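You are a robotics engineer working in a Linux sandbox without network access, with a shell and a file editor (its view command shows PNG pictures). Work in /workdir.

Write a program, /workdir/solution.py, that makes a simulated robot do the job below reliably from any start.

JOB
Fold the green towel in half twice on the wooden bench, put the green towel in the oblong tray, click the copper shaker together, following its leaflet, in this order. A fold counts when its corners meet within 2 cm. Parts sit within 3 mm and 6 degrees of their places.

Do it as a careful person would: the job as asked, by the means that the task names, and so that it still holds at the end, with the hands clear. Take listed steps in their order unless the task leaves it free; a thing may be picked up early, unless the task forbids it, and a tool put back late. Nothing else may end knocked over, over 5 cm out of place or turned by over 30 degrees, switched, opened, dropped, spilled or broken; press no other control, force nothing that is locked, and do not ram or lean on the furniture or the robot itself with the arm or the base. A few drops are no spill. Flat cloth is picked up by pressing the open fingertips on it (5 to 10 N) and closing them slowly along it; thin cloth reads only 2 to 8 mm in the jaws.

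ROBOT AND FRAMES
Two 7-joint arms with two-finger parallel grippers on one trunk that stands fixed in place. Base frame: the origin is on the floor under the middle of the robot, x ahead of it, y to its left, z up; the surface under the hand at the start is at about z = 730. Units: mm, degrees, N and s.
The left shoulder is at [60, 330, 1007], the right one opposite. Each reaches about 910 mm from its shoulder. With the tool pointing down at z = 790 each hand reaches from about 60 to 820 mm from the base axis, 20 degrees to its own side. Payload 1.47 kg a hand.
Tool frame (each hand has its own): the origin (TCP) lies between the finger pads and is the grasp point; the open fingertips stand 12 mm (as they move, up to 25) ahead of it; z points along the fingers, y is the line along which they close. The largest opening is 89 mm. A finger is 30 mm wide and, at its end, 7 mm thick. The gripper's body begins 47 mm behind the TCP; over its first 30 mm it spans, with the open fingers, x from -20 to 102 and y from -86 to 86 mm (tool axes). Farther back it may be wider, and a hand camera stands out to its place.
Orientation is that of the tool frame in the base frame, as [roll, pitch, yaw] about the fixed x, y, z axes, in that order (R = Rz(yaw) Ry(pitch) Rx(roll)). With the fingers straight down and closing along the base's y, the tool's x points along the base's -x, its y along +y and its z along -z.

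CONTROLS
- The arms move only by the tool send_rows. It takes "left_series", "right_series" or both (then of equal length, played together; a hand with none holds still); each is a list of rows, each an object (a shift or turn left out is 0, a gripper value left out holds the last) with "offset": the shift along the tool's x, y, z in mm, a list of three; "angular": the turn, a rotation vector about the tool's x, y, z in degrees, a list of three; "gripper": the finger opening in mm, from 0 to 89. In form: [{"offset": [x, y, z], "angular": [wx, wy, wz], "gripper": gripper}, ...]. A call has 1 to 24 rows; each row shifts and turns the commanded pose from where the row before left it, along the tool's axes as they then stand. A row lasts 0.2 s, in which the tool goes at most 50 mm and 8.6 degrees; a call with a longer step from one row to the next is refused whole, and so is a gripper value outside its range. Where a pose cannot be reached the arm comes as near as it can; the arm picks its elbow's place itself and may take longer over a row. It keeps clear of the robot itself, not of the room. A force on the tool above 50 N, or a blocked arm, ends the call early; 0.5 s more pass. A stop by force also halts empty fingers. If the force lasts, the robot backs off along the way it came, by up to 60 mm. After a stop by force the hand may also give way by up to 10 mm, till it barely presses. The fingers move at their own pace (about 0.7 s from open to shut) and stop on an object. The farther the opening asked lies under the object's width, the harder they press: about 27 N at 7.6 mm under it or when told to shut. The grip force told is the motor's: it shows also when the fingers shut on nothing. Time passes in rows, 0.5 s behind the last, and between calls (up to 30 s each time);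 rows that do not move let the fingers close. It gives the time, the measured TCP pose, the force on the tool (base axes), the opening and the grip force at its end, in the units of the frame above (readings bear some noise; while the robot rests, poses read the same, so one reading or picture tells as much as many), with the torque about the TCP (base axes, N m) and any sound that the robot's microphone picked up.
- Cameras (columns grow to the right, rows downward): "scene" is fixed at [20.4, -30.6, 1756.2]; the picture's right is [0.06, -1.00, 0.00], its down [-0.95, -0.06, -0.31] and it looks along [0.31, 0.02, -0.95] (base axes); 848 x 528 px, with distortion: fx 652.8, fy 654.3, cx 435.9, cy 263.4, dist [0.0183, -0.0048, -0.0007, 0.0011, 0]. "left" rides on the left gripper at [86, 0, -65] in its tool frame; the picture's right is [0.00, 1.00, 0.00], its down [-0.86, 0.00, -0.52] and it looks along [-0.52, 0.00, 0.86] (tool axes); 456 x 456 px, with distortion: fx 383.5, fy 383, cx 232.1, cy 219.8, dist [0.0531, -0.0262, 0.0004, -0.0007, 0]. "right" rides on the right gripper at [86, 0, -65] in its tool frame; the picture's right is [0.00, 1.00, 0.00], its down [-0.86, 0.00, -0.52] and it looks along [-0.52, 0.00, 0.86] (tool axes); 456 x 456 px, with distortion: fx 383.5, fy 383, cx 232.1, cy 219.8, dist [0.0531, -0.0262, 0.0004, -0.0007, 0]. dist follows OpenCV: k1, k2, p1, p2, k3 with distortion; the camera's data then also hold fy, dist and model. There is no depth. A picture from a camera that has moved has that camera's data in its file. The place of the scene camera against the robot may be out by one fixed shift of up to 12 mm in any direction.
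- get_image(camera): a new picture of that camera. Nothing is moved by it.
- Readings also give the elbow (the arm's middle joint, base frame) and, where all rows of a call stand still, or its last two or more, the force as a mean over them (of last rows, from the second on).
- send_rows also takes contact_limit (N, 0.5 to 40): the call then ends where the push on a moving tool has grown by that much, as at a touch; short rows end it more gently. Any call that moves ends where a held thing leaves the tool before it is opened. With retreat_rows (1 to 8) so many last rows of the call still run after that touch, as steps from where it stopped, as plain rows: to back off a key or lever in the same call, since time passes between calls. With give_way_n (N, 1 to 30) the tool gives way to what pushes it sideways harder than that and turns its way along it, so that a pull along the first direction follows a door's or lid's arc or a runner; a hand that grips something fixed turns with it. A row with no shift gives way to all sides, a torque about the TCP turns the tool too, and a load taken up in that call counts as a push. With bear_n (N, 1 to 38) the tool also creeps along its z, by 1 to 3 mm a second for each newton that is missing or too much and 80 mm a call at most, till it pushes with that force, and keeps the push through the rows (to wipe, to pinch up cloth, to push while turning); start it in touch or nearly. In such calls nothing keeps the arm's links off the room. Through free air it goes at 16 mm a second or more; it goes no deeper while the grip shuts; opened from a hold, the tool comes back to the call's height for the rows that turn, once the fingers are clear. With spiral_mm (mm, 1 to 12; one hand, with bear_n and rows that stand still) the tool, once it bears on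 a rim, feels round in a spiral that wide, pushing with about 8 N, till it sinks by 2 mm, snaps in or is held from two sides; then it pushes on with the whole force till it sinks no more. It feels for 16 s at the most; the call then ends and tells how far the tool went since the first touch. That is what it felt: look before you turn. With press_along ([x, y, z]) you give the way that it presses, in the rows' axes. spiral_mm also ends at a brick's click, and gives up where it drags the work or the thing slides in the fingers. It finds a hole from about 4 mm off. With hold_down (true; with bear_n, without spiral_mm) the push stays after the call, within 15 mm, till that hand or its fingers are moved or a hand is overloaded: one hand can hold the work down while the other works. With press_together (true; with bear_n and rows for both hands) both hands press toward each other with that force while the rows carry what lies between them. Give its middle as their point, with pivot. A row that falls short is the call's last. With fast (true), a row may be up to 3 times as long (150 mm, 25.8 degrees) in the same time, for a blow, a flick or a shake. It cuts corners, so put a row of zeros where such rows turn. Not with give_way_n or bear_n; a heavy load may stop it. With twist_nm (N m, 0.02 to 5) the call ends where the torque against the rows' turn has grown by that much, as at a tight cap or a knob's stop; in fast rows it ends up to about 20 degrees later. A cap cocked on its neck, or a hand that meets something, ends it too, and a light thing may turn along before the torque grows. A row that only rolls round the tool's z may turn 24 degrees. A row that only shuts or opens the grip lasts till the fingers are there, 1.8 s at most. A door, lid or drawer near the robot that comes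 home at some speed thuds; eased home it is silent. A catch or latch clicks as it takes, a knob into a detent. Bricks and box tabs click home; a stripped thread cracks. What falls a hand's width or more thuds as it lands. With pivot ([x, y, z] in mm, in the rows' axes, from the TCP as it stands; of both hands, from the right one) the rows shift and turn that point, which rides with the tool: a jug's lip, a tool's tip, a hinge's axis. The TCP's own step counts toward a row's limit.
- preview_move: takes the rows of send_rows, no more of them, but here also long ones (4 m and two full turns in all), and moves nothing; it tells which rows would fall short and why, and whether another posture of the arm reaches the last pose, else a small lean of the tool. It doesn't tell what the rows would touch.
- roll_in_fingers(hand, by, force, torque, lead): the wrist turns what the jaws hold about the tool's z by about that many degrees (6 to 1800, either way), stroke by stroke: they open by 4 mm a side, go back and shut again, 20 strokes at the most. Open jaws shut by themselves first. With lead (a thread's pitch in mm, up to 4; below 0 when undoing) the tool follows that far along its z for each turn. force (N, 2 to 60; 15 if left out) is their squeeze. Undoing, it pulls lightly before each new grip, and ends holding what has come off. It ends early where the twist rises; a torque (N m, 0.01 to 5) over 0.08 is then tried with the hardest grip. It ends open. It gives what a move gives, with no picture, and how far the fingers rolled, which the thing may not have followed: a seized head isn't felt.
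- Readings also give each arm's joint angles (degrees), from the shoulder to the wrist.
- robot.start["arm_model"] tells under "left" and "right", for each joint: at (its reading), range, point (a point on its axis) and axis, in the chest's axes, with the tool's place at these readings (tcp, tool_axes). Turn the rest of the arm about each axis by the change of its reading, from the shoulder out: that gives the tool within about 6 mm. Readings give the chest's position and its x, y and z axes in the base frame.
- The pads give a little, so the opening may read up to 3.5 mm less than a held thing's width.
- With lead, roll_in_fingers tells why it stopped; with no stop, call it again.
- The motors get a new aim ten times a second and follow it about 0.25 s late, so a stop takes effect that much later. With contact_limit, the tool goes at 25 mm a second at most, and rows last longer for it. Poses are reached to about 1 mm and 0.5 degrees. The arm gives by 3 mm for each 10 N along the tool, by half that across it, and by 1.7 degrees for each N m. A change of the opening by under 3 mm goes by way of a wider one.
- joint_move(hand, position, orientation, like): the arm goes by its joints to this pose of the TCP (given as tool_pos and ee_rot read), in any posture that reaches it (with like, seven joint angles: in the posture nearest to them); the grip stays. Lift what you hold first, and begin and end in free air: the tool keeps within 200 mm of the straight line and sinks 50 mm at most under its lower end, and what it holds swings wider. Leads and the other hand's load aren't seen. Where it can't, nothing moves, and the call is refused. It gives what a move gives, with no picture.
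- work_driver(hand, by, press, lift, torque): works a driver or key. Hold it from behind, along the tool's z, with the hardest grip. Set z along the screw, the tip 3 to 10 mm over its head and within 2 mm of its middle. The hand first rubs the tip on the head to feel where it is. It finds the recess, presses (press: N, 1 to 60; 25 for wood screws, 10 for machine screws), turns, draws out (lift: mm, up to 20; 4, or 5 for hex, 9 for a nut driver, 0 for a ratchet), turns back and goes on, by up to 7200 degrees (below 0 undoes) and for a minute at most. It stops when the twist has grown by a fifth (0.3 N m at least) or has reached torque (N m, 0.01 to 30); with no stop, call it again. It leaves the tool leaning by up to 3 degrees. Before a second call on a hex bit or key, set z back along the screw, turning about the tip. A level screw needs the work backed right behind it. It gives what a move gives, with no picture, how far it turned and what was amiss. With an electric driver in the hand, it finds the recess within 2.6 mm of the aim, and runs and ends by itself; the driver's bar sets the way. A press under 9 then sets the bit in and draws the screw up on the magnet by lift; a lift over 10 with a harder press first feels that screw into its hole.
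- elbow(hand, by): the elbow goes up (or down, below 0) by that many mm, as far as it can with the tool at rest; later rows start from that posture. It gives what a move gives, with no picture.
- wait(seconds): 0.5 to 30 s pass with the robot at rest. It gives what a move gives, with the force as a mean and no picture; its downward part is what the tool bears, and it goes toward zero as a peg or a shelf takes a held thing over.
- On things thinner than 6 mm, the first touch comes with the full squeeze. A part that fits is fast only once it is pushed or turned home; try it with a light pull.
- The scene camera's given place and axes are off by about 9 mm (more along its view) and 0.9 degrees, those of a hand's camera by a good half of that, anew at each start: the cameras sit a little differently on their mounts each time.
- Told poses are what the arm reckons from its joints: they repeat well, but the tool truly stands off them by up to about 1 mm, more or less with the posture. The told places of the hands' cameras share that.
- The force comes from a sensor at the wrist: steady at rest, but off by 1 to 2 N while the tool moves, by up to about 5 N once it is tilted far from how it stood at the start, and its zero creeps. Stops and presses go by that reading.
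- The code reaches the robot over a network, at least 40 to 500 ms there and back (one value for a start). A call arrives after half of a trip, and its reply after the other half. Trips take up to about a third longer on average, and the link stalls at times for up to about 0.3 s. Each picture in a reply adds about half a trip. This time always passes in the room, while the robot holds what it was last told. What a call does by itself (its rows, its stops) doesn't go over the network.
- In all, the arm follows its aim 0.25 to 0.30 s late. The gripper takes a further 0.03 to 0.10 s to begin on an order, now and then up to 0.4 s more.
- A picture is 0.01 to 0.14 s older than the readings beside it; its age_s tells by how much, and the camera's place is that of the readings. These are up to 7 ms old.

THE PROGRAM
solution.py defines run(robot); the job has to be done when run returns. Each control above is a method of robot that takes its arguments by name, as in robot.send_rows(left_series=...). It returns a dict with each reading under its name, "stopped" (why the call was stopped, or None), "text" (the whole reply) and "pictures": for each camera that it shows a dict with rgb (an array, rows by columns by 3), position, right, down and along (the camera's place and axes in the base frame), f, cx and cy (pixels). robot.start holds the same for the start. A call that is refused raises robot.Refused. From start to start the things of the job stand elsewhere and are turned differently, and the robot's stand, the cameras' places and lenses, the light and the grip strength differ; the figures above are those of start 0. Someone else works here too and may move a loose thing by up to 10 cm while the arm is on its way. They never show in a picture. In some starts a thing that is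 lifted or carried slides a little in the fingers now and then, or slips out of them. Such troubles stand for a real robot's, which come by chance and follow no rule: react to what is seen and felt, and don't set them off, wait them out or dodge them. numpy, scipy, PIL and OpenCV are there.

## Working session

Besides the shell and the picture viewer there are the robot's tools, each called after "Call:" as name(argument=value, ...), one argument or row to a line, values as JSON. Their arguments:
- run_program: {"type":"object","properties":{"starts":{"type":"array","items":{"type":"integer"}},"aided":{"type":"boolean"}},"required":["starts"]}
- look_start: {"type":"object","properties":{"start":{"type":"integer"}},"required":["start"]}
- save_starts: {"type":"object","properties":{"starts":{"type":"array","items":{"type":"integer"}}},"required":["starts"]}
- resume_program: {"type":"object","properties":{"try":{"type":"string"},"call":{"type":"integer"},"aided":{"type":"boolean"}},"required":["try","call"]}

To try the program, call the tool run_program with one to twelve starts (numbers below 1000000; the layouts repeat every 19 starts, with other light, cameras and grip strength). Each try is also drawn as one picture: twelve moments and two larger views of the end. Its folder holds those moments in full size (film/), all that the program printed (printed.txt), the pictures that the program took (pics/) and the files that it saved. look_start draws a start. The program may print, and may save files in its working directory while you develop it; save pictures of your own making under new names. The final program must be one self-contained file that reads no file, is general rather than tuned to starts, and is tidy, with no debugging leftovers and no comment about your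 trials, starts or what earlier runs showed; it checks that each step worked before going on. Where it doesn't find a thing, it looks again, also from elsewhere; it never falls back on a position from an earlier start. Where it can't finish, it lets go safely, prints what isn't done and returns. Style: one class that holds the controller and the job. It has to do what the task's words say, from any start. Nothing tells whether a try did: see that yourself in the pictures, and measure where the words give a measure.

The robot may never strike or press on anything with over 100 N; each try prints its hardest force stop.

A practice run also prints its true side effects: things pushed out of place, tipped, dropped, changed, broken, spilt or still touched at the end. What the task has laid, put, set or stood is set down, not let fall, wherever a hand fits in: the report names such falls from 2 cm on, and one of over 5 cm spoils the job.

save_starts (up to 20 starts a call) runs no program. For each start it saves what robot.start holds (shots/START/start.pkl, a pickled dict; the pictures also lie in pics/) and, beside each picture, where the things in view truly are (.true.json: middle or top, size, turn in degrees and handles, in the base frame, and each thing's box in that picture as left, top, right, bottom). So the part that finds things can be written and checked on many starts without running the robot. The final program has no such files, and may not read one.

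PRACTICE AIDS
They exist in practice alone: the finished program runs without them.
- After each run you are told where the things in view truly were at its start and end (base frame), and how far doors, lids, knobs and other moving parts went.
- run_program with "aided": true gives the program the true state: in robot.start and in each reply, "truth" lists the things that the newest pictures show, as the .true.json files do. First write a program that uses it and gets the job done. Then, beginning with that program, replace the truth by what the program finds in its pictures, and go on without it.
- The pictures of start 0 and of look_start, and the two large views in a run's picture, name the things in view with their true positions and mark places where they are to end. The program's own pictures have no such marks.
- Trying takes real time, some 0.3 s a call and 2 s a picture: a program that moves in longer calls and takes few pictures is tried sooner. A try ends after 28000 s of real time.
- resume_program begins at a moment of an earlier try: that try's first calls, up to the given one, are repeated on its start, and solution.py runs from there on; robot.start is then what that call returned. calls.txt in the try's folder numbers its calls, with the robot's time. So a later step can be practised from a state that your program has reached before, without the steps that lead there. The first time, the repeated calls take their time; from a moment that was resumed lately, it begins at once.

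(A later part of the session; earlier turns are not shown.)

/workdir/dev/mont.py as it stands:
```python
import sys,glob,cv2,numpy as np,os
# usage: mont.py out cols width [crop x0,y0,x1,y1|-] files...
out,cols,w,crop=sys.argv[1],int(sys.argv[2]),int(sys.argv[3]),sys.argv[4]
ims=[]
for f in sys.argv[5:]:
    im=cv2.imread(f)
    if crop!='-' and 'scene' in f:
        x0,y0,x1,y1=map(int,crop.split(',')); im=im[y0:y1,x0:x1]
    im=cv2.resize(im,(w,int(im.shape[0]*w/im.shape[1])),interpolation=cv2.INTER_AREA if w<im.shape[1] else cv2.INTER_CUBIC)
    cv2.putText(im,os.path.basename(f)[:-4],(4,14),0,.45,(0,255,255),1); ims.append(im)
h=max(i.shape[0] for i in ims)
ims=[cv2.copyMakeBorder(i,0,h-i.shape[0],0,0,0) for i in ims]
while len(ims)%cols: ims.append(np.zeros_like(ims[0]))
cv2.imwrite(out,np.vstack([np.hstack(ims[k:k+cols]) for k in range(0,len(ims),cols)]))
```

```bash
cd /workdir; grep PIC runs/019_start1/log.txt | tr '\n' ';'; python3 dev/mont.py my/a.png 7 260 - $(for p in 009 010 011 014; do for k in 0 1 2 4 5 7 14; do ls runs/019_start$k/p${p}_*.png; done; done)
```

```text
#4 PIC p001_scene run<<module>;#6 PIC p002_left view_from_above<calibrate;#8 PIC p003_left view_from_above<calibrate;#10 PIC p004_left view_from_above<calibrate;#13 PIC p005_right view_from_above<calibrate;#15 PIC p006_right view_from_above<calibrate;#17 PIC p007_right view_from_above<calibrate;#18 PIC p008_right run<<module>;#34 PIC p009_left view_from_above<survey_towel;#41 PIC p010_left run<<module>;#50 PIC p011_left view_from_above<survey_towel;#58 PIC p012_left view_from_above<survey_towel;#63 PIC p013_left cycle<run;#70 PIC p014_left cycle<run;#80 PIC p015_left view_from_above<run;#82 PIC p016_left view_from_above<survey_towel;#87 PIC p017_left cycle<run;#94 PIC p018_left cycle<run;#104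 PIC p019_left view_from_above<run;
```

View /workdir/my/a.png

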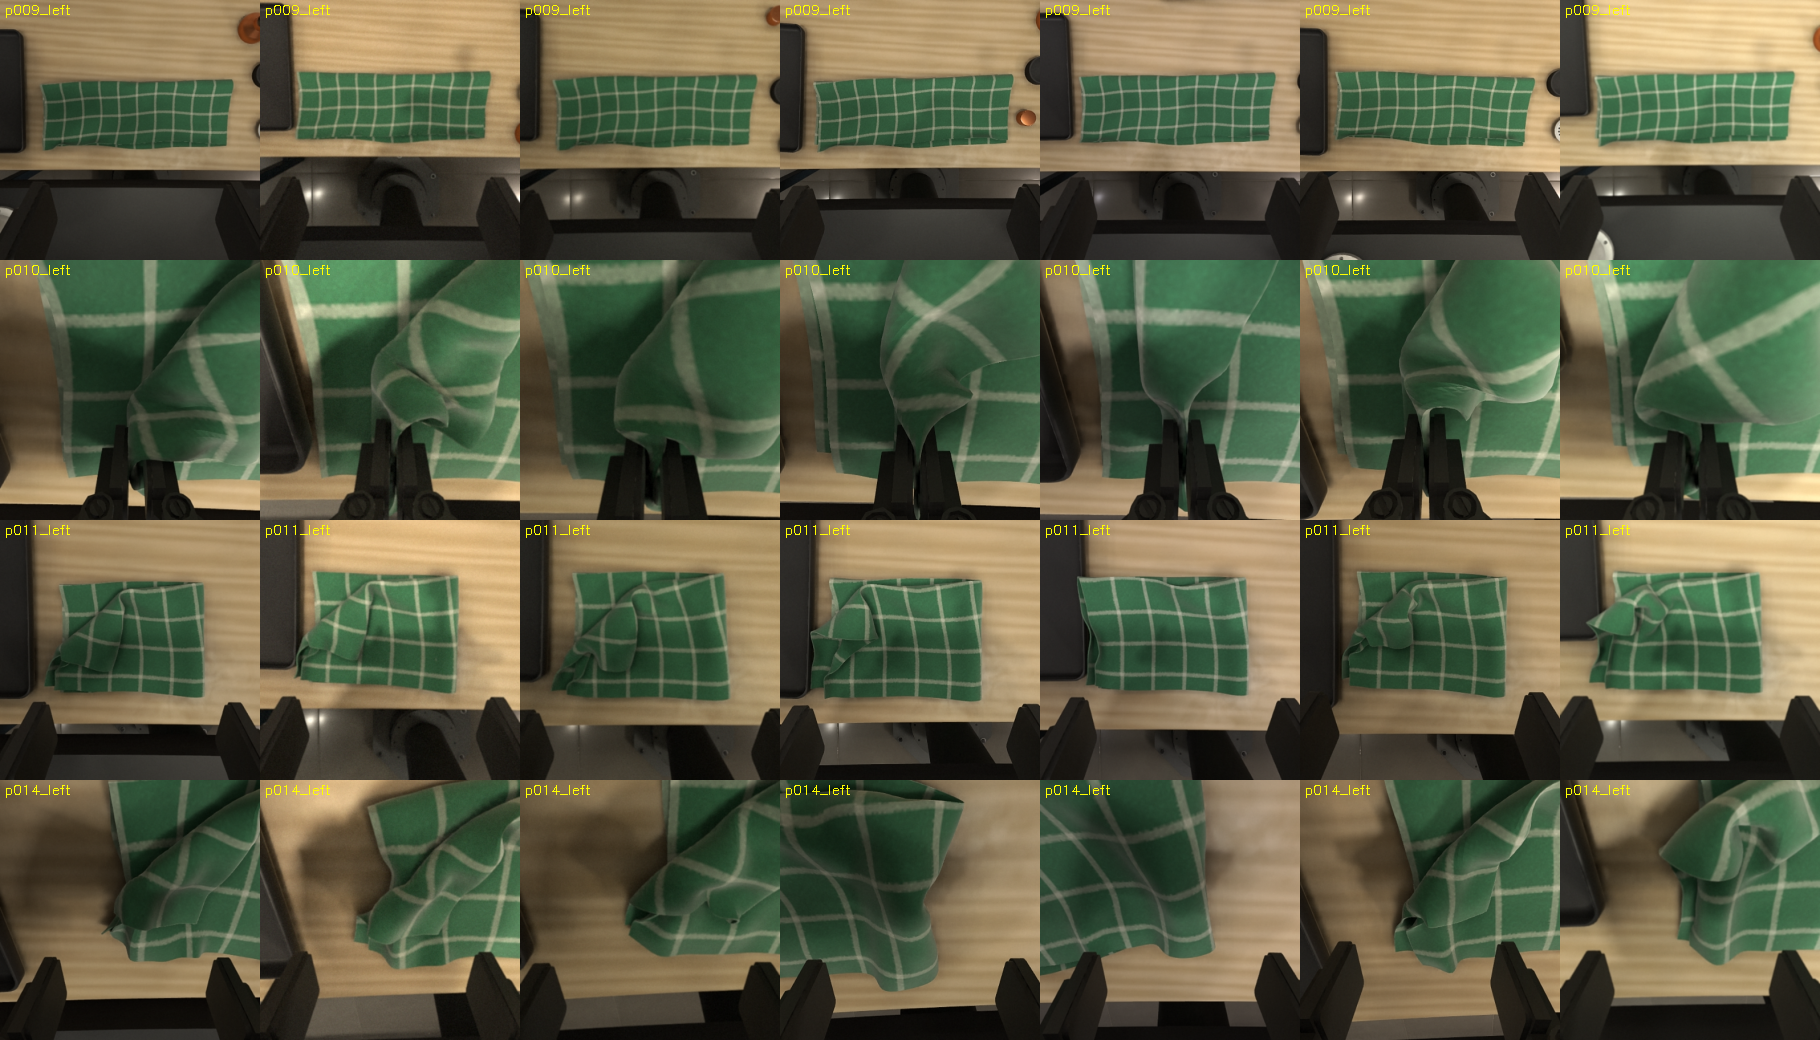

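```bash
cd /workdir/dev && ls -la && cat bd.sh && cat a_geom.py b_vision.py
```

```text
total 172
drwxr-xr-x 2 agent agent  4096 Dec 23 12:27 .
drwxr-xr-x 9 agent agent  4096 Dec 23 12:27 ..
-rw-r--r-- 1 agent agent  2487 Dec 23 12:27 a_geom.py
-rw-r--r-- 1 agent agent  2085 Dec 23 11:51 armgen.py
-rw-r--r-- 1 agent agent  8051 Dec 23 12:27 b_vision.py
-rwxr-xr-x 1 agent agent   186 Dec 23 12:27 bd.sh
-rw-r--r-- 1 agent agent  6267 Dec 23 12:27 c_ctrl.py
-rw-r--r-- 1 agent agent  5307 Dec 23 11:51 core0.py
-rw-r--r-- 1 agent agent  3661 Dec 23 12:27 d_towel.py
-rw-r--r-- 1 agent agent  1952 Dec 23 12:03 devmix.py
-rw-r--r-- 1 agent agent  1431 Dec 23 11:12 e1.py
-rw-r--r-- 1 agent agent  1763 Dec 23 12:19 e10.py
-rw-r--r-- 1 agent agent  1752 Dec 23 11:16 e2.py
-rw-r--r-- 1 agent agent  3132 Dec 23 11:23 e3.py
-rw-r--r-- 1 agent agent  1277 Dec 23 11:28 e4.py
-rw-r--r-- 1 agent agent  3148 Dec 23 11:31 e5.py
-rw-r--r-- 1 agent agent  5901 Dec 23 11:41 e6.py
-rw-r--r-- 1 agent agent  1508 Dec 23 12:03 e7.py
-rw-r--r-- 1 agent agent   974 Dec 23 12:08 e8.py
-rw-r--r-- 1 agent agent  2231 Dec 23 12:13 e9.py
-rw-r--r-- 1 agent agent  4029 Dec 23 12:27 f1.py
-rw-r--r-- 1 agent agent  2709 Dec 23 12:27 h_dev.py
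-rw-r--r-- 1 agent agent   492 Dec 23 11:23 ids.py
-rw-r--r-- 1 agent agent  1108 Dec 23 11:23 ids_gen.py
-rwxr-xr-x 1 agent agent    62 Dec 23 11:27 last.sh
-rwxr-xr-x 1 agent agent   356 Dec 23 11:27 lg.sh
-rw-r--r-- 1 agent agent 11454 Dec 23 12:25 lib0.py
-rwxr-xr-x 1 agent agent   129 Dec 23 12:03 mk.sh
-rw-r--r-- 1 agent agent   769 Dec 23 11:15 mont.py
-rw-r--r-- 1 agent agent   306 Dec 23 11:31 off.py
-rw-r--r-- 1 agent agent   971 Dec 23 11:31 t1.py
-rw-r--r-- 1 agent agent   432 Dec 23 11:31 t2.py
-rwxr-xr-x 1 agent agent   314 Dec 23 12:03 tl.sh
-rw-r--r-- 1 agent agent  6147 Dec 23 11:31 vis0.py
-rw-r--r-- 1 agent agent  3280 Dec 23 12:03 x6.py
#!/bin/bash
cd /workdir/dev; (cat a_geom.py b_vision.py c_ctrl.py d_towel.py ids_gen.py armgen.py h_dev.py; echo "VAR=$2"; cat $1) > ../solution.py; python3 -m py_compile ../solution.py
"""Fold the towel twice, lay it in the tray and click the shaker together.

Lengths are in mm and angles in degrees, in the robot's base frame. A pose is the vector
[x, y, z, heading, tilt x, tilt y]: the heading is the way the hand camera stands out, and the
tilt is a rotation vector that leans the fingers away from straight down.
"""
from types import SimpleNamespace

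import cv2
import numpy as np
from scipy.optimize import least_squares
from scipy.spatial.transform import Rotation

HANDS = ("left", "right")
SIDE = {"left": 1, "right": -1}
OTHER = {"left": "right", "right": "left"}
BENCH_Z = 730.0
CLOTH_Z = BENCH_Z + 1.5
REACH = 705.0
OPEN = 89.0
CAMERA_PLACE = np.array([86.0, 0.0, -65.0])
CAMERA_SLANT = 31.2
TOWEL_SIZE = np.array([300.0, 423.0])
TRAY_SIZE = (268.0, 203.0)
TRAY_FLOOR_Z = BENCH_Z + 4.0
TRAY_RIM_Z = BENCH_Z + 20.0


# ---------------------------------------------------------------- geometry

def wrap(angle, period=360.0):
    return (angle + period / 2) % period - period / 2


def bearing(v):
    return float(np.degrees(np.arctan2(v[1], v[0])))


def direction(angle):
    return np.array([np.cos(np.radians(angle)), np.sin(np.radians(angle))])


def across(v):
    return np.array([-v[1], v[0]])


def unit(v):
    return np.asarray(v, float) / np.linalg.norm(v)


def distance(a, b):
    return float(np.hypot(a[0] - b[0], a[1] - b[1]))


def pose(xy, z, heading, tilt=(0.0, 0.0)):
    return np.array([xy[0], xy[1], z, heading, tilt[0], tilt[1]], float)


def shifted(p, xy=(0.0, 0.0), z=0.0):
    return p + np.array([xy[0], xy[1], z, 0.0, 0.0, 0.0])


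def lean(toward, angle):
    """The tilt that points the fingers by `angle` toward the bearing `toward`."""
    return -across(direction(toward)) * angle


def axes(p):
    upright = Rotation.from_euler("xz", [180.0, p[3]], degrees=True)
    return (Rotation.from_rotvec([p[4], p[5], 0.0], degrees=True) * upright).as_matrix()


def tips(opening):
    """How far the fingertips stand ahead of the TCP; they swing forward as the jaws shut."""
    return float(np.sqrt(55.0 ** 2 - (opening / 2 - 9.5) ** 2) - 30.0)


def view_pose(target, height, heading, slant=0.0):
    """The pose from which the hand camera, `height` above the bench, looks at `target`."""
    p = pose((0, 0), 0, heading, lean(heading, CAMERA_SLANT - slant))
    camera = np.append(target[:2] + direction(heading) * height * np.tan(np.radians(slant)), BENCH_Z + height)
    p[:3] = camera - axes(p) @ CAMERA_PLACE
    return p


# ---------------------------------------------------------------- cameras

def make_view(picture, mount=np.zeros(6)):
    """A picture with its camera model; `mount` corrects the camera's place and turn."""
    told = Rotation.from_matrix(np.array([picture[k] for k in ("right", "down", "along")], float).T)
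    return SimpleNamespace(
        rgb=np.ascontiguousarray(picture["rgb"]),
        matrix=np.array([[picture["f"], 0, picture["cx"]],
                         [0, picture.get("fy", picture["f"]), picture["cy"]], [0, 0, 1.0]]),
        dist=np.array(picture.get("dist", np.zeros(5)), float),
        position=np.array(picture["position"], float) + told.apply(mount[:3]),
        frame=(told * Rotation.from_rotvec(mount[3:], degrees=True)).as_matrix())


def at_height(xy, z):
    xy = np.asarray(xy, float)
    return np.concatenate([xy, np.full(xy.shape[:-1] + (1,), float(z))], -1)


def project(view, points):
    local = (points - view.position) @ view.frame
    depth = np.maximum(local[..., 2], 1.0)
    x, y = np.clip(local[..., 0] / depth, -1.3, 1.3), np.clip(local[..., 1] / depth, -1.3, 1.3)
    k1, k2, p1, p2, k3 = view.dist
    r2 = x * x + y * y
    gain = 1 + r2 * (k1 + r2 * (k2 + r2 * k3))
    u = x * gain + 2 * p1 * x * y + p2 * (r2 + 2 * x * x)
    v = y * gain + 2 * p2 * x * y + p1 * (r2 + 2 * y * y)
    return np.stack([u, v], -1) * np.diag(view.matrix)[:2] + view.matrix[:2, 2]


def on_plane(view, pixels, z):
    flat = cv2.undistortPoints(np.asarray(pixels, float).reshape(-1, 1, 2), view.matrix, view.dist)[:, 0]
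    rays = at_height(flat, 1.0) @ view.frame.T
    return view.position[:2] + rays[:, :2] * ((z - view.position[2]) / rays[:, 2])[:, None]


def sample(view, points, image=None):
    pixels = project(view, points).astype(np.float32)
    return cv2.remap(view.rgb if image is None else image, pixels, None, cv2.INTER_LINEAR)


def plan_grid(origin, size, z, scale=1.0):
    """The points of a plan view at height z: x along the columns, y along the rows."""
    x, y = np.meshgrid(origin[0] + np.arange(0, size[0], scale), origin[1] + np.arange(0, size[1], scale))
    return at_height(np.dstack([x, y]), z)


def disc(radius):
    return cv2.getStructuringElement(cv2.MORPH_ELLIPSE, (2 * radius + 1, 2 * radius + 1))


def chroma(rgb, blur=1.0):
    """Log ratios of red to green and of green to blue, and the log brightness."""
    log = np.log(cv2.GaussianBlur(rgb.astype(np.float32), (0, 0), blur) + 6.0)
    return log[..., 0] - log[..., 1], log[..., 1] - log[..., 2], log.mean(-1)


def largest_blob(mask):
    outlines = cv2.findContours(mask.astype(np.uint8), cv2.RETR_EXTERNAL, cv2.CHAIN_APPROX_NONE)[0]
    blob = np.zeros(mask.shape, np.uint8)
    if outlines:
        cv2.drawContours(blob, [max(outlines, key=cv2.contourArea)], -1, 1, -1)
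    return blob


def peak(three):
    """Where the parabola through three samples has its top, from the middle one."""
    a, b, c = three
    return float(0.5 * (a - c) / min(a - 2 * b + c, -1e-9))


def fit_mount(pictures, middle):
    """The mount correction under which the towel's checks fall on the same places in all pictures."""
    origin, size, half = np.asarray(middle) - 300.0, 600, 16
    grid = plan_grid(origin, (size, size), CLOTH_Z)
    mount = np.zeros(6)
    for search in (20, 6):
        views = [make_view(picture, mount) for picture in pictures]
        plans = [sample(view, grid) for view in views]
        insides = [cv2.erode(towel_mask(plan), disc(half + 3)) for plan in plans]
        greys = [cv2.GaussianBlur(plan[..., 0].astype(np.float32), (0, 0), 1.0) for plan in plans]
        marks = cv2.goodFeaturesToTrack(greys[0], 80, 0.1, 25, mask=insides[0], blockSize=15)
        if marks is None:
            return None
        pairs, wide = [], half + search
        for k in range(1, len(views)):
            found = []
            for u, v in marks[:, 0].astype(int):
                if not insides[k][v, u] or min(u, v) < wide or max(u, v) >= size - wide:
                    continue
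                score = cv2.matchTemplate(greys[k][v - wide:v + wide + 1, u - wide:u + wide + 1],
                                          greys[0][v - half:v + half + 1, u - half:u + half + 1],
                                          cv2.TM_CCOEFF_NORMED)
                _, best, _, (i, j) = cv2.minMaxLoc(score)
                if best > 0.8 and 0 < min(i, j) and max(i, j) < 2 * search:
                    found.append([[u, v], [u + i - search + peak(score[j, i - 1:i + 2]),
                                           v + j - search + peak(score[j - 1:j + 2, i])]])
            if len(found) < 6:
                return None
            points = at_height(origin + np.array(found), CLOTH_Z)
            pairs.append((pictures[k], project(views[0], points[:, 0]), project(views[k], points[:, 1])))

        def misfit(m):
            first = make_view(pictures[0], m)
            gaps = [on_plane(first, a, CLOTH_Z) - on_plane(make_view(picture, m), b, CLOTH_Z)
                    for picture, a, b in pairs]
            return np.append(np.concatenate(gaps), m / [5, 5, 5, 0.5, 0.5, 0.5])

        mount = least_squares(misfit, mount, loss="soft_l1").x
    return mount if np.median(np.abs(misfit(mount))) < 1.0 else None


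# ---------------------------------------------------------------- seeing the towel and the tray

def towel_mask(plan, scale=1.0):
    red, yellow, light = chroma(plan, 0.8)
    green = cv2.morphologyEx(((red < -0.2) & (yellow > 0.08)).astype(np.uint8), cv2.MORPH_OPEN, disc(1))
    reach = max(2, round(7 / scale))
    body = largest_blob(cv2.morphologyEx(green, cv2.MORPH_CLOSE, disc(reach)))
    near = cv2.dilate(body, disc(reach))
    around = (cv2.dilate(near, disc(2 * reach)) > near) & (yellow > 0.15)
    if not around.any():
        return body
    wood, cloth = np.median(red[around]), np.median(red[(green & body) > 0])
    dyed = (red < (wood + cloth) / 2 + 0.05) & (yellow > 0.05)
    stripe = (red < wood - 0.13) & (yellow > 0.05) & (light > np.median(light[body > 0]))
    mask = cv2.morphologyEx(((dyed | stripe) & (near > 0)).astype(np.uint8) | body, cv2.MORPH_CLOSE, disc(2))
    return largest_blob(cv2.morphologyEx(mask, cv2.MORPH_OPEN, disc(2)))


def see_towel(view, middle, z=CLOTH_Z, span=640, scale=1.0):
    """The towel's outline, axes and size around `middle`, or None; `whole` if none of it is out of view."""
    origin = np.asarray(middle[:2], float) - span / 2
    mask = towel_mask(sample(view, plan_grid(origin, (span, span), z, scale)), scale)
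    if mask.sum() * scale ** 2 < 2500:
        return None
    outline = cv2.findContours(mask, cv2.RETR_EXTERNAL, cv2.CHAIN_APPROX_NONE)[0][0][:, 0] * scale + origin
    centre, _, turn = cv2.minAreaRect(outline.astype(np.float32))
    pixels = project(view, at_height(outline, z))
    towel = SimpleNamespace(
        outline=outline, middle=np.array(centre), ahead=direction(wrap(turn, 90)),
        share=mask.sum() * scale ** 2 / TOWEL_SIZE.prod(),
        whole=bool((pixels > 4).all() and (pixels < np.array(view.rgb.shape[1::-1]) - 5).all()))
    towel.left = across(towel.ahead)
    towel.left = unit(sum(side * corner(towel, end, side) for end in (1, -1) for side in (1, -1)))
    towel.ahead = -across(towel.left)
    towel.size = np.array([np.ptp(outline @ towel.ahead), np.ptp(outline @ towel.left)])
    return towel


def corner(towel, end, side):
    """The far (end 1) or near (-1), left (side 1) or right (-1) corner of the outline."""
    return towel.outline[np.argmax(towel.outline @ (end * towel.ahead + side * towel.left))]


def edge_point(towel, point, outward):
    """`point` moved along `outward` onto the towel's edge, as wide as a finger sees it; None if there is none."""
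    along, aside = (towel.outline - point) @ outward, (towel.outline - point) @ across(outward)
    lanes = [along[np.abs(aside - lane) < 1.5] for lane in range(-15, 16, 3)]
    reaches = [lane.max() for lane in lanes if len(lane)]
    return point + outward * np.percentile(reaches, 75) if reaches else None
```

```bash
cd /workdir/dev && cat c_ctrl.py d_towel.py
```

```text
class Job:
    """The controller of both arms and the steps of the job."""

    def __init__(self, robot):
        self.robot = robot
        self.state = robot.start
        self.arm_model = robot.start["arm_model"]
        self.chest = np.array(robot.start["chest position"], float)
        self.shoulder = {hand: self.chest[:2] + self.arm_model[hand]["point"][0][:2] for hand in HANDS}
        self.mount = {camera: np.zeros(6) for camera in ("scene",) + HANDS}

    # ------------------------------------------------------------ controller

    def call(self, control, **arguments):
        reply = getattr(self.robot, control)(**arguments)
        if "left_tool_pos" in reply:
            self.state = reply
        return reply

    def picture(self, camera):
        return self.call("get_image", camera=camera)["pictures"][camera]

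    def look(self, camera):
        return make_view(self.picture(camera), self.mount[camera])

    def width(self, hand):
        return self.state[hand + "_grip_width"]

    def azimuth(self, hand, xy):
        return bearing(np.asarray(xy[:2]) - self.shoulder[hand])

    def unwound(self, hand, p):
        """The pose with its heading counted so that turning to it never crosses the wrist's end stop."""
        out = self.azimuth(hand, p)
        return pose(p, p[2], out + wrap(p[3] - out), p[4:])

    def where(self, hand):
        turn = Rotation.from_euler("xyz", self.state[hand + "_ee_rot"], degrees=True)
        tilt = Rotation.align_vectors([turn.as_matrix()[:, 2]], [[0.0, 0.0, -1.0]])[0]
        place = self.state[hand + "_tool_pos"]
        heading = bearing((tilt.inv() * turn).as_matrix()[:, 0])
        return self.unwound(hand, pose(place, place[2], heading, tilt.as_rotvec(degrees=True)))

    def move(self, paths, step=45.0, turn=7.0, **options):
        """Take each hand through its list of (pose, opening), in step; False if that was cut short."""
        at = {hand: self.where(hand) for hand in paths}
        rows = {hand: [] for hand in paths}
        for points in zip(*paths.values()):
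            goal = {hand: self.unwound(hand, p) for hand, (p, _) in zip(paths, points)}
            ways = [goal[hand] - at[hand] for hand in paths]
            count = 1 + int(max(max(np.linalg.norm(way[:3]) / step, np.linalg.norm(way[3:]) / turn) for way in ways))
            for hand, (_, opening) in zip(paths, points):
                stations = np.linspace(at[hand], goal[hand], count + 1)
                for a, b in zip(stations, stations[1:]):
                    row = {"offset": (axes(a).T @ (b - a)[:3]).tolist(),
                           "angular": Rotation.from_matrix(axes(a).T @ axes(b)).as_rotvec(degrees=True).tolist()}
                    if opening is not None:
                        row["gripper"] = float(opening)
                    rows[hand].append(row)
            at = goal
        for first in range(0, max(map(len, rows.values())), 24):
            series = {hand + "_series": rows[hand][first:first + 24] for hand in rows}
            reply = self.call("send_rows", **series, **options)
            if reply["stopped"] or "out of reach" in reply["text"]:
                return False
        return True

    def posture(self, hand, p):
        """Joint angles that reach the pose with the elbow up, and by how much they miss it."""
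        model = self.arm_model[hand]
        p = self.unwound(hand, p)
        out, wanted, sign = self.azimuth(hand, p), axes(p), np.sign(model["axis"][0][2])

        def miss(angles):
            tcp, frame = np.array(model["tcp"], float), np.array(model["tool_axes"], float).T
            for k in reversed(range(7)):
                turn = Rotation.from_rotvec(unit(model["axis"][k]) * (angles[k] - model["at"][k]), degrees=True)
                tcp, frame = model["point"][k] + turn.apply(tcp - model["point"][k]), turn.as_matrix() @ frame
            return np.r_[self.chest + tcp - p[:3], 200 * (frame - wanted).ravel(), 0.05 * angles[2]]

        low, high = np.array(model["range"]).T
        guess = np.clip([sign * out, 0.0, 0.0, 100.0, 0.0, 70.0, -sign * (p[3] - out)], low + 1, high - 1)
        fit = least_squares(miss, guess, bounds=(low, high), max_nfev=30)
        return fit.x, float(np.linalg.norm(fit.fun[:-1]))

    def swing(self, hand, *choices):
        """Go through free air to the first of these poses that the arm can take; False if there is none."""
        for p in choices:
            angles, miss = self.posture(hand, p)
            if miss > 5.0:
                continue
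            try:
                reply = self.call("joint_move", hand=hand, position=p[:3].tolist(), like=angles.tolist(),
                                  orientation=Rotation.from_matrix(axes(p)).as_euler("xyz", degrees=True).tolist())
            except self.robot.Refused:
                if self.move({hand: [(p, None)]}):
                    return True
            else:
                if not reply["stopped"]:
                    return True
        return False

    def rise(self, hands, height=220.0):
        """Lift these hands straight up to that height above the bench."""
        low = {hand: self.where(hand) for hand in hands if self.where(hand)[2] < BENCH_Z + height - 5}
        if low:
            self.move({hand: [(pose(p, BENCH_Z + height, p[3], p[4:]), None)] for hand, p in low.items()})

    def grip(self, hands, opening):
        if any(abs(self.width(hand) - opening) > 3 for hand in hands):
            self.move({hand: [(self.where(hand), opening)] * 3 for hand in hands})

    def park(self, hand):
        self.rise([hand])
        place = pose(self.shoulder[hand] + [240.0, SIDE[hand] * 140.0], BENCH_Z + 320, 0.0)
        if np.abs(self.where(hand) - place).max() > 10:
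            self.swing(hand, place)

    def view_from_above(self, hand, target, height, heading=0.0, slant=3.0):
        """Aim the hand camera at `target`, from another side if the arm cannot do it from this one."""
        self.rise([hand])
        self.grip([hand], OPEN)
        out = self.azimuth(hand, target)
        self.swing(hand, view_pose(target, height, heading, slant),
                   *(view_pose(target, height, out, other) for other in (0.0, 15.0, -15.0, -30.0)))
        return self.picture(hand)

    # ------------------------------------------------------------ towel

    def calibrate(self, hand, middle):
        """Find how the hand camera sits on its mount, from three views of the flat towel."""
        out = self.azimuth(hand, middle)
        pictures = [self.view_from_above(hand, middle, 360, out + turn, 20.0) for turn in (-110, 110)]
        pictures.insert(0, self.view_from_above(hand, middle - [60.0, 0.0], 490, 0.0, 5.0))
        mount = fit_mount(pictures, middle)
        if mount is not None:
            self.mount[hand] = mount
        return mount is not None

    def survey_towel(self, hand, middle, height=490.0, z=CLOTH_Z):
        picture = self.view_from_above(hand, middle - [0.08 * height, 0.0], height)
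        return see_towel(make_view(picture, self.mount[hand]), middle, z)

    def touch(self, poses, opening, force, floor=BENCH_Z):
        """Lower the fingertips onto the cloth at these poses and bear on it."""
        low = floor + tips(opening) + 9
        ready = self.move({hand: [(pose(p, low + above, p[3], p[4:]), opening) for above in (50, 12, 0)]
                           for hand, p in poses.items()}, step=35)
        return ready and self.move({hand: [(self.where(hand), opening)] * 9 for hand in poses}, bear_n=force)

    def iron(self, poses, floor=BENCH_Z):
        """Press down what the jaws have creased."""
        self.touch(poses, 10.0, 8.0, floor)
        self.rise(poses, 80)

    def pinch(self, edges, depth, force=7.0, tilt=0.0, off=6.0):
        """Gather `depth` of cloth from an edge into the jaws: one finger pins it, the other sweeps it in.

        `edges` gives for each hand the point on the edge, the way out from the towel and the heading.
        """
        opening = depth + off
        back = opening / 2 - off - tips(opening) * np.sin(np.radians(tilt))
        poses = {hand: pose(point - outward * back, 0, heading, lean(bearing(-outward), tilt))
                 for hand, (point, outward, heading) in edges.items()}
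        if not self.touch(poses, opening, force):
            return False
        widths = np.append(np.linspace(opening, 0, int(opening / 5) + 3)[1:], [0, 0])
        self.move({hand: [(shifted(self.where(hand), edges[hand][1] * (w - opening) / 2,
                                   FF * (tips(max(w, 19)) - tips(opening))), w)
                          for w in widths] for hand in edges}, bear_n=force)
        return all(self.width(hand) > 1.0 for hand in edges)

    def turn_over(self, ends, height, low):
        """Carry the held edge over in an arc, to `low` above the bench at `ends`."""
        paths = {}
        for hand, end in ends.items():
            start = self.where(hand)
            paths[hand] = [(pose((start[:2] + end) / 2 + (start[:2] - end) / 2 * np.cos(np.pi * part),
                                 BENCH_Z + 3 + tips(0) + height * abs(np.sin(np.pi * part)) ** 1.3 + low * part,
                                 start[3] + TWIST * part), 0.0) for part in np.linspace(0, 1, 15)[1:]]
        return self.move(paths, step=22)

    def unroll(self, hands, onward, clearance, stroke):
        """Let go of the edge and stroke its rolled end flat."""
        held = {hand: self.where(hand) for hand in hands}
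        self.move({hand: [(shifted(p, onward * 15), 32)] for hand, p in held.items()}, step=5)
        self.note("opened")
        low = BENCH_Z + tips(32) + clearance
        self.move({hand: [(pose(p[:2] + onward * way, low + up, p[3]), w)
                          for way, up, w in ((25, 0, 32), (stroke - 4, 0, 22), (stroke - 1, 0, 8), (stroke - 1, 40, 8))]
                   for hand, p in held.items()}, step=8)
```

```bash
cd /workdir/dev && cat h_dev.py f1.py ids_gen.py; head -c 600 armgen.py; cat tl.sh mont.py off.py
```

```text
import time, pickle
class Dev(Job):
    npic=0; ncall=0; t0=time.time()
    def __init__(s,robot):
        s.k=start_id(robot)
        if 'arm_model' not in robot.start: robot.start['arm_model']=ARM
        super().__init__(robot); s.truth={}; s.learn(robot.start)
    def learn(s,reply):
        for t in reply.get('truth') or []: s.truth[t['name']]=t
    def tagof(s):
        import sys
        f=sys._getframe(2); n=[]
        while f and len(n)<2:
            if f.f_code.co_name not in('call','move','swing','picture','look','<listcomp>','<dictcomp>'): n.append(f.f_code.co_name)
            f=f.f_back
        return '<'.join(n)
    def call(s,control,**a):
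        tag=s.tagof()
        try: reply=super().call(control,**a)
        except s.robot.Refused as e:
            print('REFUSED',tag,control,str(e)[:300]); raise
        s.learn(reply); s.ncall+=1
        if control=='get_image':
            cam=a['camera']; p=dict(reply['pictures'][cam]); s.npic+=1
            name=f'p{s.npic:03d}_{cam}'
            cv2.imwrite(name+'.png',p.pop('rgb')[...,::-1])
            pickle.dump(dict(cam=p,state={k:v for k,v in s.state.items() if k not in('pictures','truth','arm_model')},truth=dict(s.truth),tag=tag,mount=s.mount[cam]),open(name+'.pkl','wb'))
            print(f'#{s.ncall} PIC',name,tag)
        elif control!='preview_move':
            hs=[h for h in HANDS if h+'_series' in a or a.get('hand')==h]
            L=reply; I=lambda v:[int(round(x)) for x in v]
            print(f"#{s.ncall} [{tag}] {'' if control=='send_rows' else control}{'B' if 'bear_n' in a else ''} t={L['time_s']}",' | '.join(f"{h[0]} {np.round(s.where(h)[:3],1).tolist()} {I(s.where(h)[3:])} F{L[h+'_force']} w{L[h+'_grip_width']} g{L[h+'_grasp_force']} J{I(L[h+'_joint angles'])} M{L[h+'_moment']}" for h in hs))
            ex=[l for l in L['text'].split('\n') if not l.startswith(("left_","right_","chest","time_s","left joints","right joints"))]
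            if ex: print('    !!',' / '.join(ex)[:500])
        return reply
    def corners(s):
        return np.array(s.truth['green towel']['own_corners'],float) if 'green towel' in s.truth else np.zeros((4,3))
    def note(s,tag):
        if 'green towel' not in s.truth: return 0
        if not any(t['name']=='green towel' for t in s.state.get('truth') or []): tag+='(stale)'
        t=s.truth['green towel']; C=s.corners(); d=max(np.linalg.norm(a-b) for a in C for b in C); e=max(distance(a,b) for a in C for b in C)
        I=lambda v:[int(round(x)) for x in v]
        print('  towel',tag,'NL',I(C[1]),'FL-NL',I(C[0]-C[1]),'NR-NL',I(C[2]-C[1]),'FR-NR',I(C[3]-C[2]),'top',int(t.get('top_z',0)),'open',t['lies_open'],'span',round(d),round(e))
        return d
FF=0.8; TWIST=0
def lay_path(s,h,tail,u,L,hd,floor):
    z0=floor+tips(0)+5
    P=[(-20,L+40),(-15,L+15),(15,L)]+[(L*x,L*(1-x**1.45)**(1/1.45)) for x in (.3,.5,.7,.85,.95,1)]
    return [(pose(tail+u*x,z0+z,hd),0) for x,z in P]
def cycle(s,V,c,target,u,floor,tag):
    h='left'; n=c.left*V['end']; D=V['D3']
    e=edge_point(c,corner(c,-1,V['end'])+c.ahead*V['in3'],n)
    L=(e-edge_point(c,e,-n))@n-D
    s.swing(h,pose(e-n*40,930,bearing(c.ahead)))
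    s.pinch({h:(e,n,bearing(c.ahead))},D,V['F3'],V['tilt3']); s.note(f"pinched w{s.width(h)}"); s.look(h)
    w=s.where(h); w[4:]=0
    s.move({h:[(shifted(w,-n*5,.35*L),0),(shifted(w,-n*.25*L,.8*L),0),(shifted(w,-n*.5*L,L+60),0)]},step=22)
    d=s.note(f'lifted w{s.width(h)}')
    if d>130: return False
    hd=bearing(c.ahead)+wrap(bearing(u)-bearing(n)); a=direction(hd)
    tail=target-u*(L+D)/2+a*((e-c.middle)@c.ahead)
    P=lay_path(s,h,tail,u,L,hd,floor)
    s.move({h:[(shifted(P[0][0],z=20),0)]},step=25,turn=6); s.move({h:P},step=12); s.note('down')
    w=s.where(h)
    s.move({h:[(shifted(w,u*g/2,tips(g)-tips(0)),g) for g in (20,40,60,D)]},step=12); s.note('open')
    s.rise([h],90); s.note('up'); s.look(h)
    K=w[:2]+u*D-a*V['in3']
    s.iron({h:pose(w[:2]+u*D/2,0,hd)},floor); s.note('iron ridge')
    s.iron({h:pose(K-u*16+a*14,0,hd)},floor); s.note(tag)
    return True
def run(robot):
    s=Dev(robot); k=s.k
    V=dict(D1=38,in1=55,r1=6,zw1=12,D2=46,in2=38,r2=4,zw2=14,tilt2=1.0,H2=158,D3=80,in3=40,F3=10,tilt3=2,end=1)
    V.update(VAR.get(k,{})); print(k,VAR.get(k))
    s.rise(HANDS,330); s.park('right'); s.park('left')
    c=see_towel(s.look('scene'),(550,0),span=1400,scale=3.0); print('coarse',c.middle.round(),c.share,s.truth['green towel']['centre']); T=c.middle
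    s.calibrate('left',T); s.park('left'); s.calibrate('right',T); print(s.mount)
    c=see_towel(s.look('right'),T); C=s.corners()
    print('  towel errs',[(corner(c,a,l)-C[i,:2]).round().tolist() for i,(a,l) in enumerate(((1,1),(-1,1),(-1,-1),(1,-1)))]); s.note('flat')
    E={h:edge_point(c,corner(c,1,l)-l*c.left*V['in1'],c.ahead) for h,l in SIDE.items()}
    HD={h:bearing(-l*c.left) for h,l in SIDE.items()}
    for h in ('right','left'): s.swing(h,pose(E[h]-c.ahead*70,980,HD[h]))
    s.pinch({h:(E[h],c.ahead,HD[h]) for h in HANDS},V['D1'])
    N={h:corner(c,-1,l)-l*c.left*V['in1'] for h,l in SIDE.items()}
    ends={h:N[h]+c.ahead*(V['D1']+V['r1']+(corner(c,1,l)-E[h])@c.ahead) for h,l in SIDE.items()}
    s.turn_over(ends,98,9); s.note('over')
    s.unroll(HANDS,-c.ahead,V['zw1'],V['D1']+V['r1']); s.note('unrolled')
    s.iron({h:pose(N[h]+c.ahead*16,0,HD[h]) for h in HANDS}); s.note('FOLD1')
    s.rise(HANDS); T=c.middle-c.ahead*75
    h=min(HANDS,key=lambda h:max(distance(T+l*c.left*215,s.shoulder[h]) for l in(1,-1)))
    s.park(OTHER[h]); c=s.survey_towel(h,T,z=733)
    n=-c.left; hd=bearing(c.ahead)
    e=edge_point(c,corner(c,-1,-1)+c.ahead*V['in2'],n)
    s.swing(h,pose(e-n*20,930,hd))
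    s.pinch({h:(e,n,hd)},V['D2'],8,V['tilt2']); s.note(f'pinched2 w{s.width(h)}')
    K=corner(c,-1,1)
    s.turn_over({h:K+c.ahead*V['in2']+n*(V['D2']+V['r2'])},V['H2'],13); s.note('over'); s.look(h)
    s.unroll([h],-n,V['zw2'],V['D2']+V['r2']); s.note('unrolled')
    s.iron({h:pose(K+c.ahead*14+n*16,0,hd)}); d=s.note('FOLD2')
    T=T+c.left*105
    if h!='left': s.park(h)
    h='left'; c=s.survey_towel(h,T,300,736)
    if d>60: return
    s.swing(h,pose(c.middle,900,bearing(c.ahead)))
    s.touch({h:pose(c.middle,0,bearing(c.ahead))},60,5); s.move({h:[(shifted(s.where(h),c.ahead*30-c.left*50),60)]},step=8,bear_n=5); T=c.middle+c.ahead*30-c.left*50
    c=s.survey_towel(h,T,300,736)
    if not cycle(s,V,c,c.middle,c.left*V['end'],BENCH_Z,'CYCLE1'): return
    s.view_from_above(h,T+[60,200],480)
    c=s.survey_towel(h,T,300,736)
    tr=s.truth['tray']
    if cycle(s,V,c,np.array(tr['top'][:2]),-direction(tr['yaw']+90) if V['end']==1 else -direction(tr['yaw']+90),TRAY_FLOOR_Z,'TRAY'):
        s.view_from_above(h,np.array(tr['top'][:2]),300,90*V['end'])
IDS = {(316, 80, 1794): 3, (155, 156, 1791): 23, (125, -32, 1781): 33, (220, -137, 1774): 8, (185, -74, 1766): 5, (162, 56, 1791): 17, (261, 83, 1812): 35, (124, 267, 2124): 26, (269, -76, 1793): 27, (245, 5, 1809): 21, (319, -14, 1789): 9, (202, 36, 1802): 2, (159, 191, 1809): 11, (19, -99, 1796): 25, (307, 111, 1786): 13, (122, -86, 1801): 6, (205, -766, 1178): 14, (187, -140, 1779): 19, (124, -123, 1757): 29, (188, -5, 1817): 30, (218, 80, 1778): 24, (294, 32, 1833): 36, (164, -111, 1760): 52, (242, 24, 1796): 7, (20, -31, 1756): 0, (220, 62, 1756): 31, (349, -8, 1810): 22, (253, -188, 1760): 20, (75, -89, 1735): 10, (142, 238, 2116): 18, (236, 124, 1805): 15, (352, 156, 1789): 32, (323, 56, 1812): 37, (325, -68, 1789):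 12, (145, -141, 1747): 16, (181, -12, 1811): 4, (388, -815, 1230): 1, (286, 289, 1762): 28, (217, 71, 1804): 34}
def start_id(robot):
    return IDS.get(tuple(int(round(v)) for v in robot.start['pictures']['scene']['position']),-1) if 'scene' in robot.start['pictures'] else -1
import builtins
_LOG=open('log.txt','w')
def print(*a): builtins.print(*a,file=_LOG,flush=True)

ARM={'left': {'at': [11.64, 6.07, 16.38, 105.06, -1.84, 69.08, -151.36], 'range': [[-175.0, 175.0], [-116.0, 118.0], [-175.0, 175.0], [-3.0, 181.0], [-175.0, 175.0], [-95.0, 178.0], [-175.0, 175.0]], 'point': [[60.0, 330.0, 0.0], [60.0, 330.0, 0.0], [90.3, 323.8, 291.4], [136.4, 299.1, 286.0], [442.8, 135.0, 236.4], [442.8, 135.0, 236.4], [509.6, 98.6, 139.5]], 'axis': [[0.0, 0.0, -1.0], [0.2018, 0.9794, 0.0], [-0.1035, 0.0213, -0.9944], [0.4683, 0.883, -0.0298], [-0.8205, 0.4472, 0.3562], [0.4786, 0.878, 0.0003], [-0.0008, 0.0002, 1.0]], 'slides': [False, False, False, False, False, False, Fa#!/bin/bash
cd /workdir; for d in $(ls -d runs/* | sort | tail -${1:-1}); do echo "## $d"; grep -E "${2:-towel |\[pinch\]|\[bear\]|\[lift\]|!!}" $d/log.txt | sed -E "s/'centre.*'top_z'/top/; s/\.0\b//g; s/J\[[^|]*//g; s/'own_corners'//; s/, /,/g; s/'lies_open'//" | cut -c1-190; cat $d/printed.txt | tail -5; done
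import sys,glob,cv2,numpy as np,os
# usage: mont.py out cols width [crop x0,y0,x1,y1|-] files...
out,cols,w,crop=sys.argv[1],int(sys.argv[2]),int(sys.argv[3]),sys.argv[4]
ims=[]
for f in sys.argv[5:]:
    im=cv2.imread(f)
    if crop!='-' and 'scene' in f:
        x0,y0,x1,y1=map(int,crop.split(',')); im=im[y0:y1,x0:x1]
    im=cv2.resize(im,(w,int(im.shape[0]*w/im.shape[1])),interpolation=cv2.INTER_AREA if w<im.shape[1] else cv2.INTER_CUBIC)
    cv2.putText(im,os.path.basename(f)[:-4],(4,14),0,.45,(0,255,255),1); ims.append(im)
h=max(i.shape[0] for i in ims)
ims=[cv2.copyMakeBorder(i,0,h-i.shape[0],0,0,0) for i in ims]
while len(ims)%cols: ims.append(np.zeros_like(ims[0]))
cv2.imwrite(out,np.vstack([np.hstack(ims[k:k+cols]) for k in range(0,len(ims),cols)]))
import glob,pickle,cv2,numpy as np,sys
def load(d):
    out=[]
    for f in sorted(glob.glob(d+'/p[0-9]*.pkl')):
        r=pickle.load(open(f,'rb')); r['cam']['rgb']=cv2.imread(f[:-3]+'png')[...,::-1].copy(); r['name']=f.split('/')[-1][:-4]; r['hand']=r['name'].split('_')[1]; out.append(r)
    return out
```

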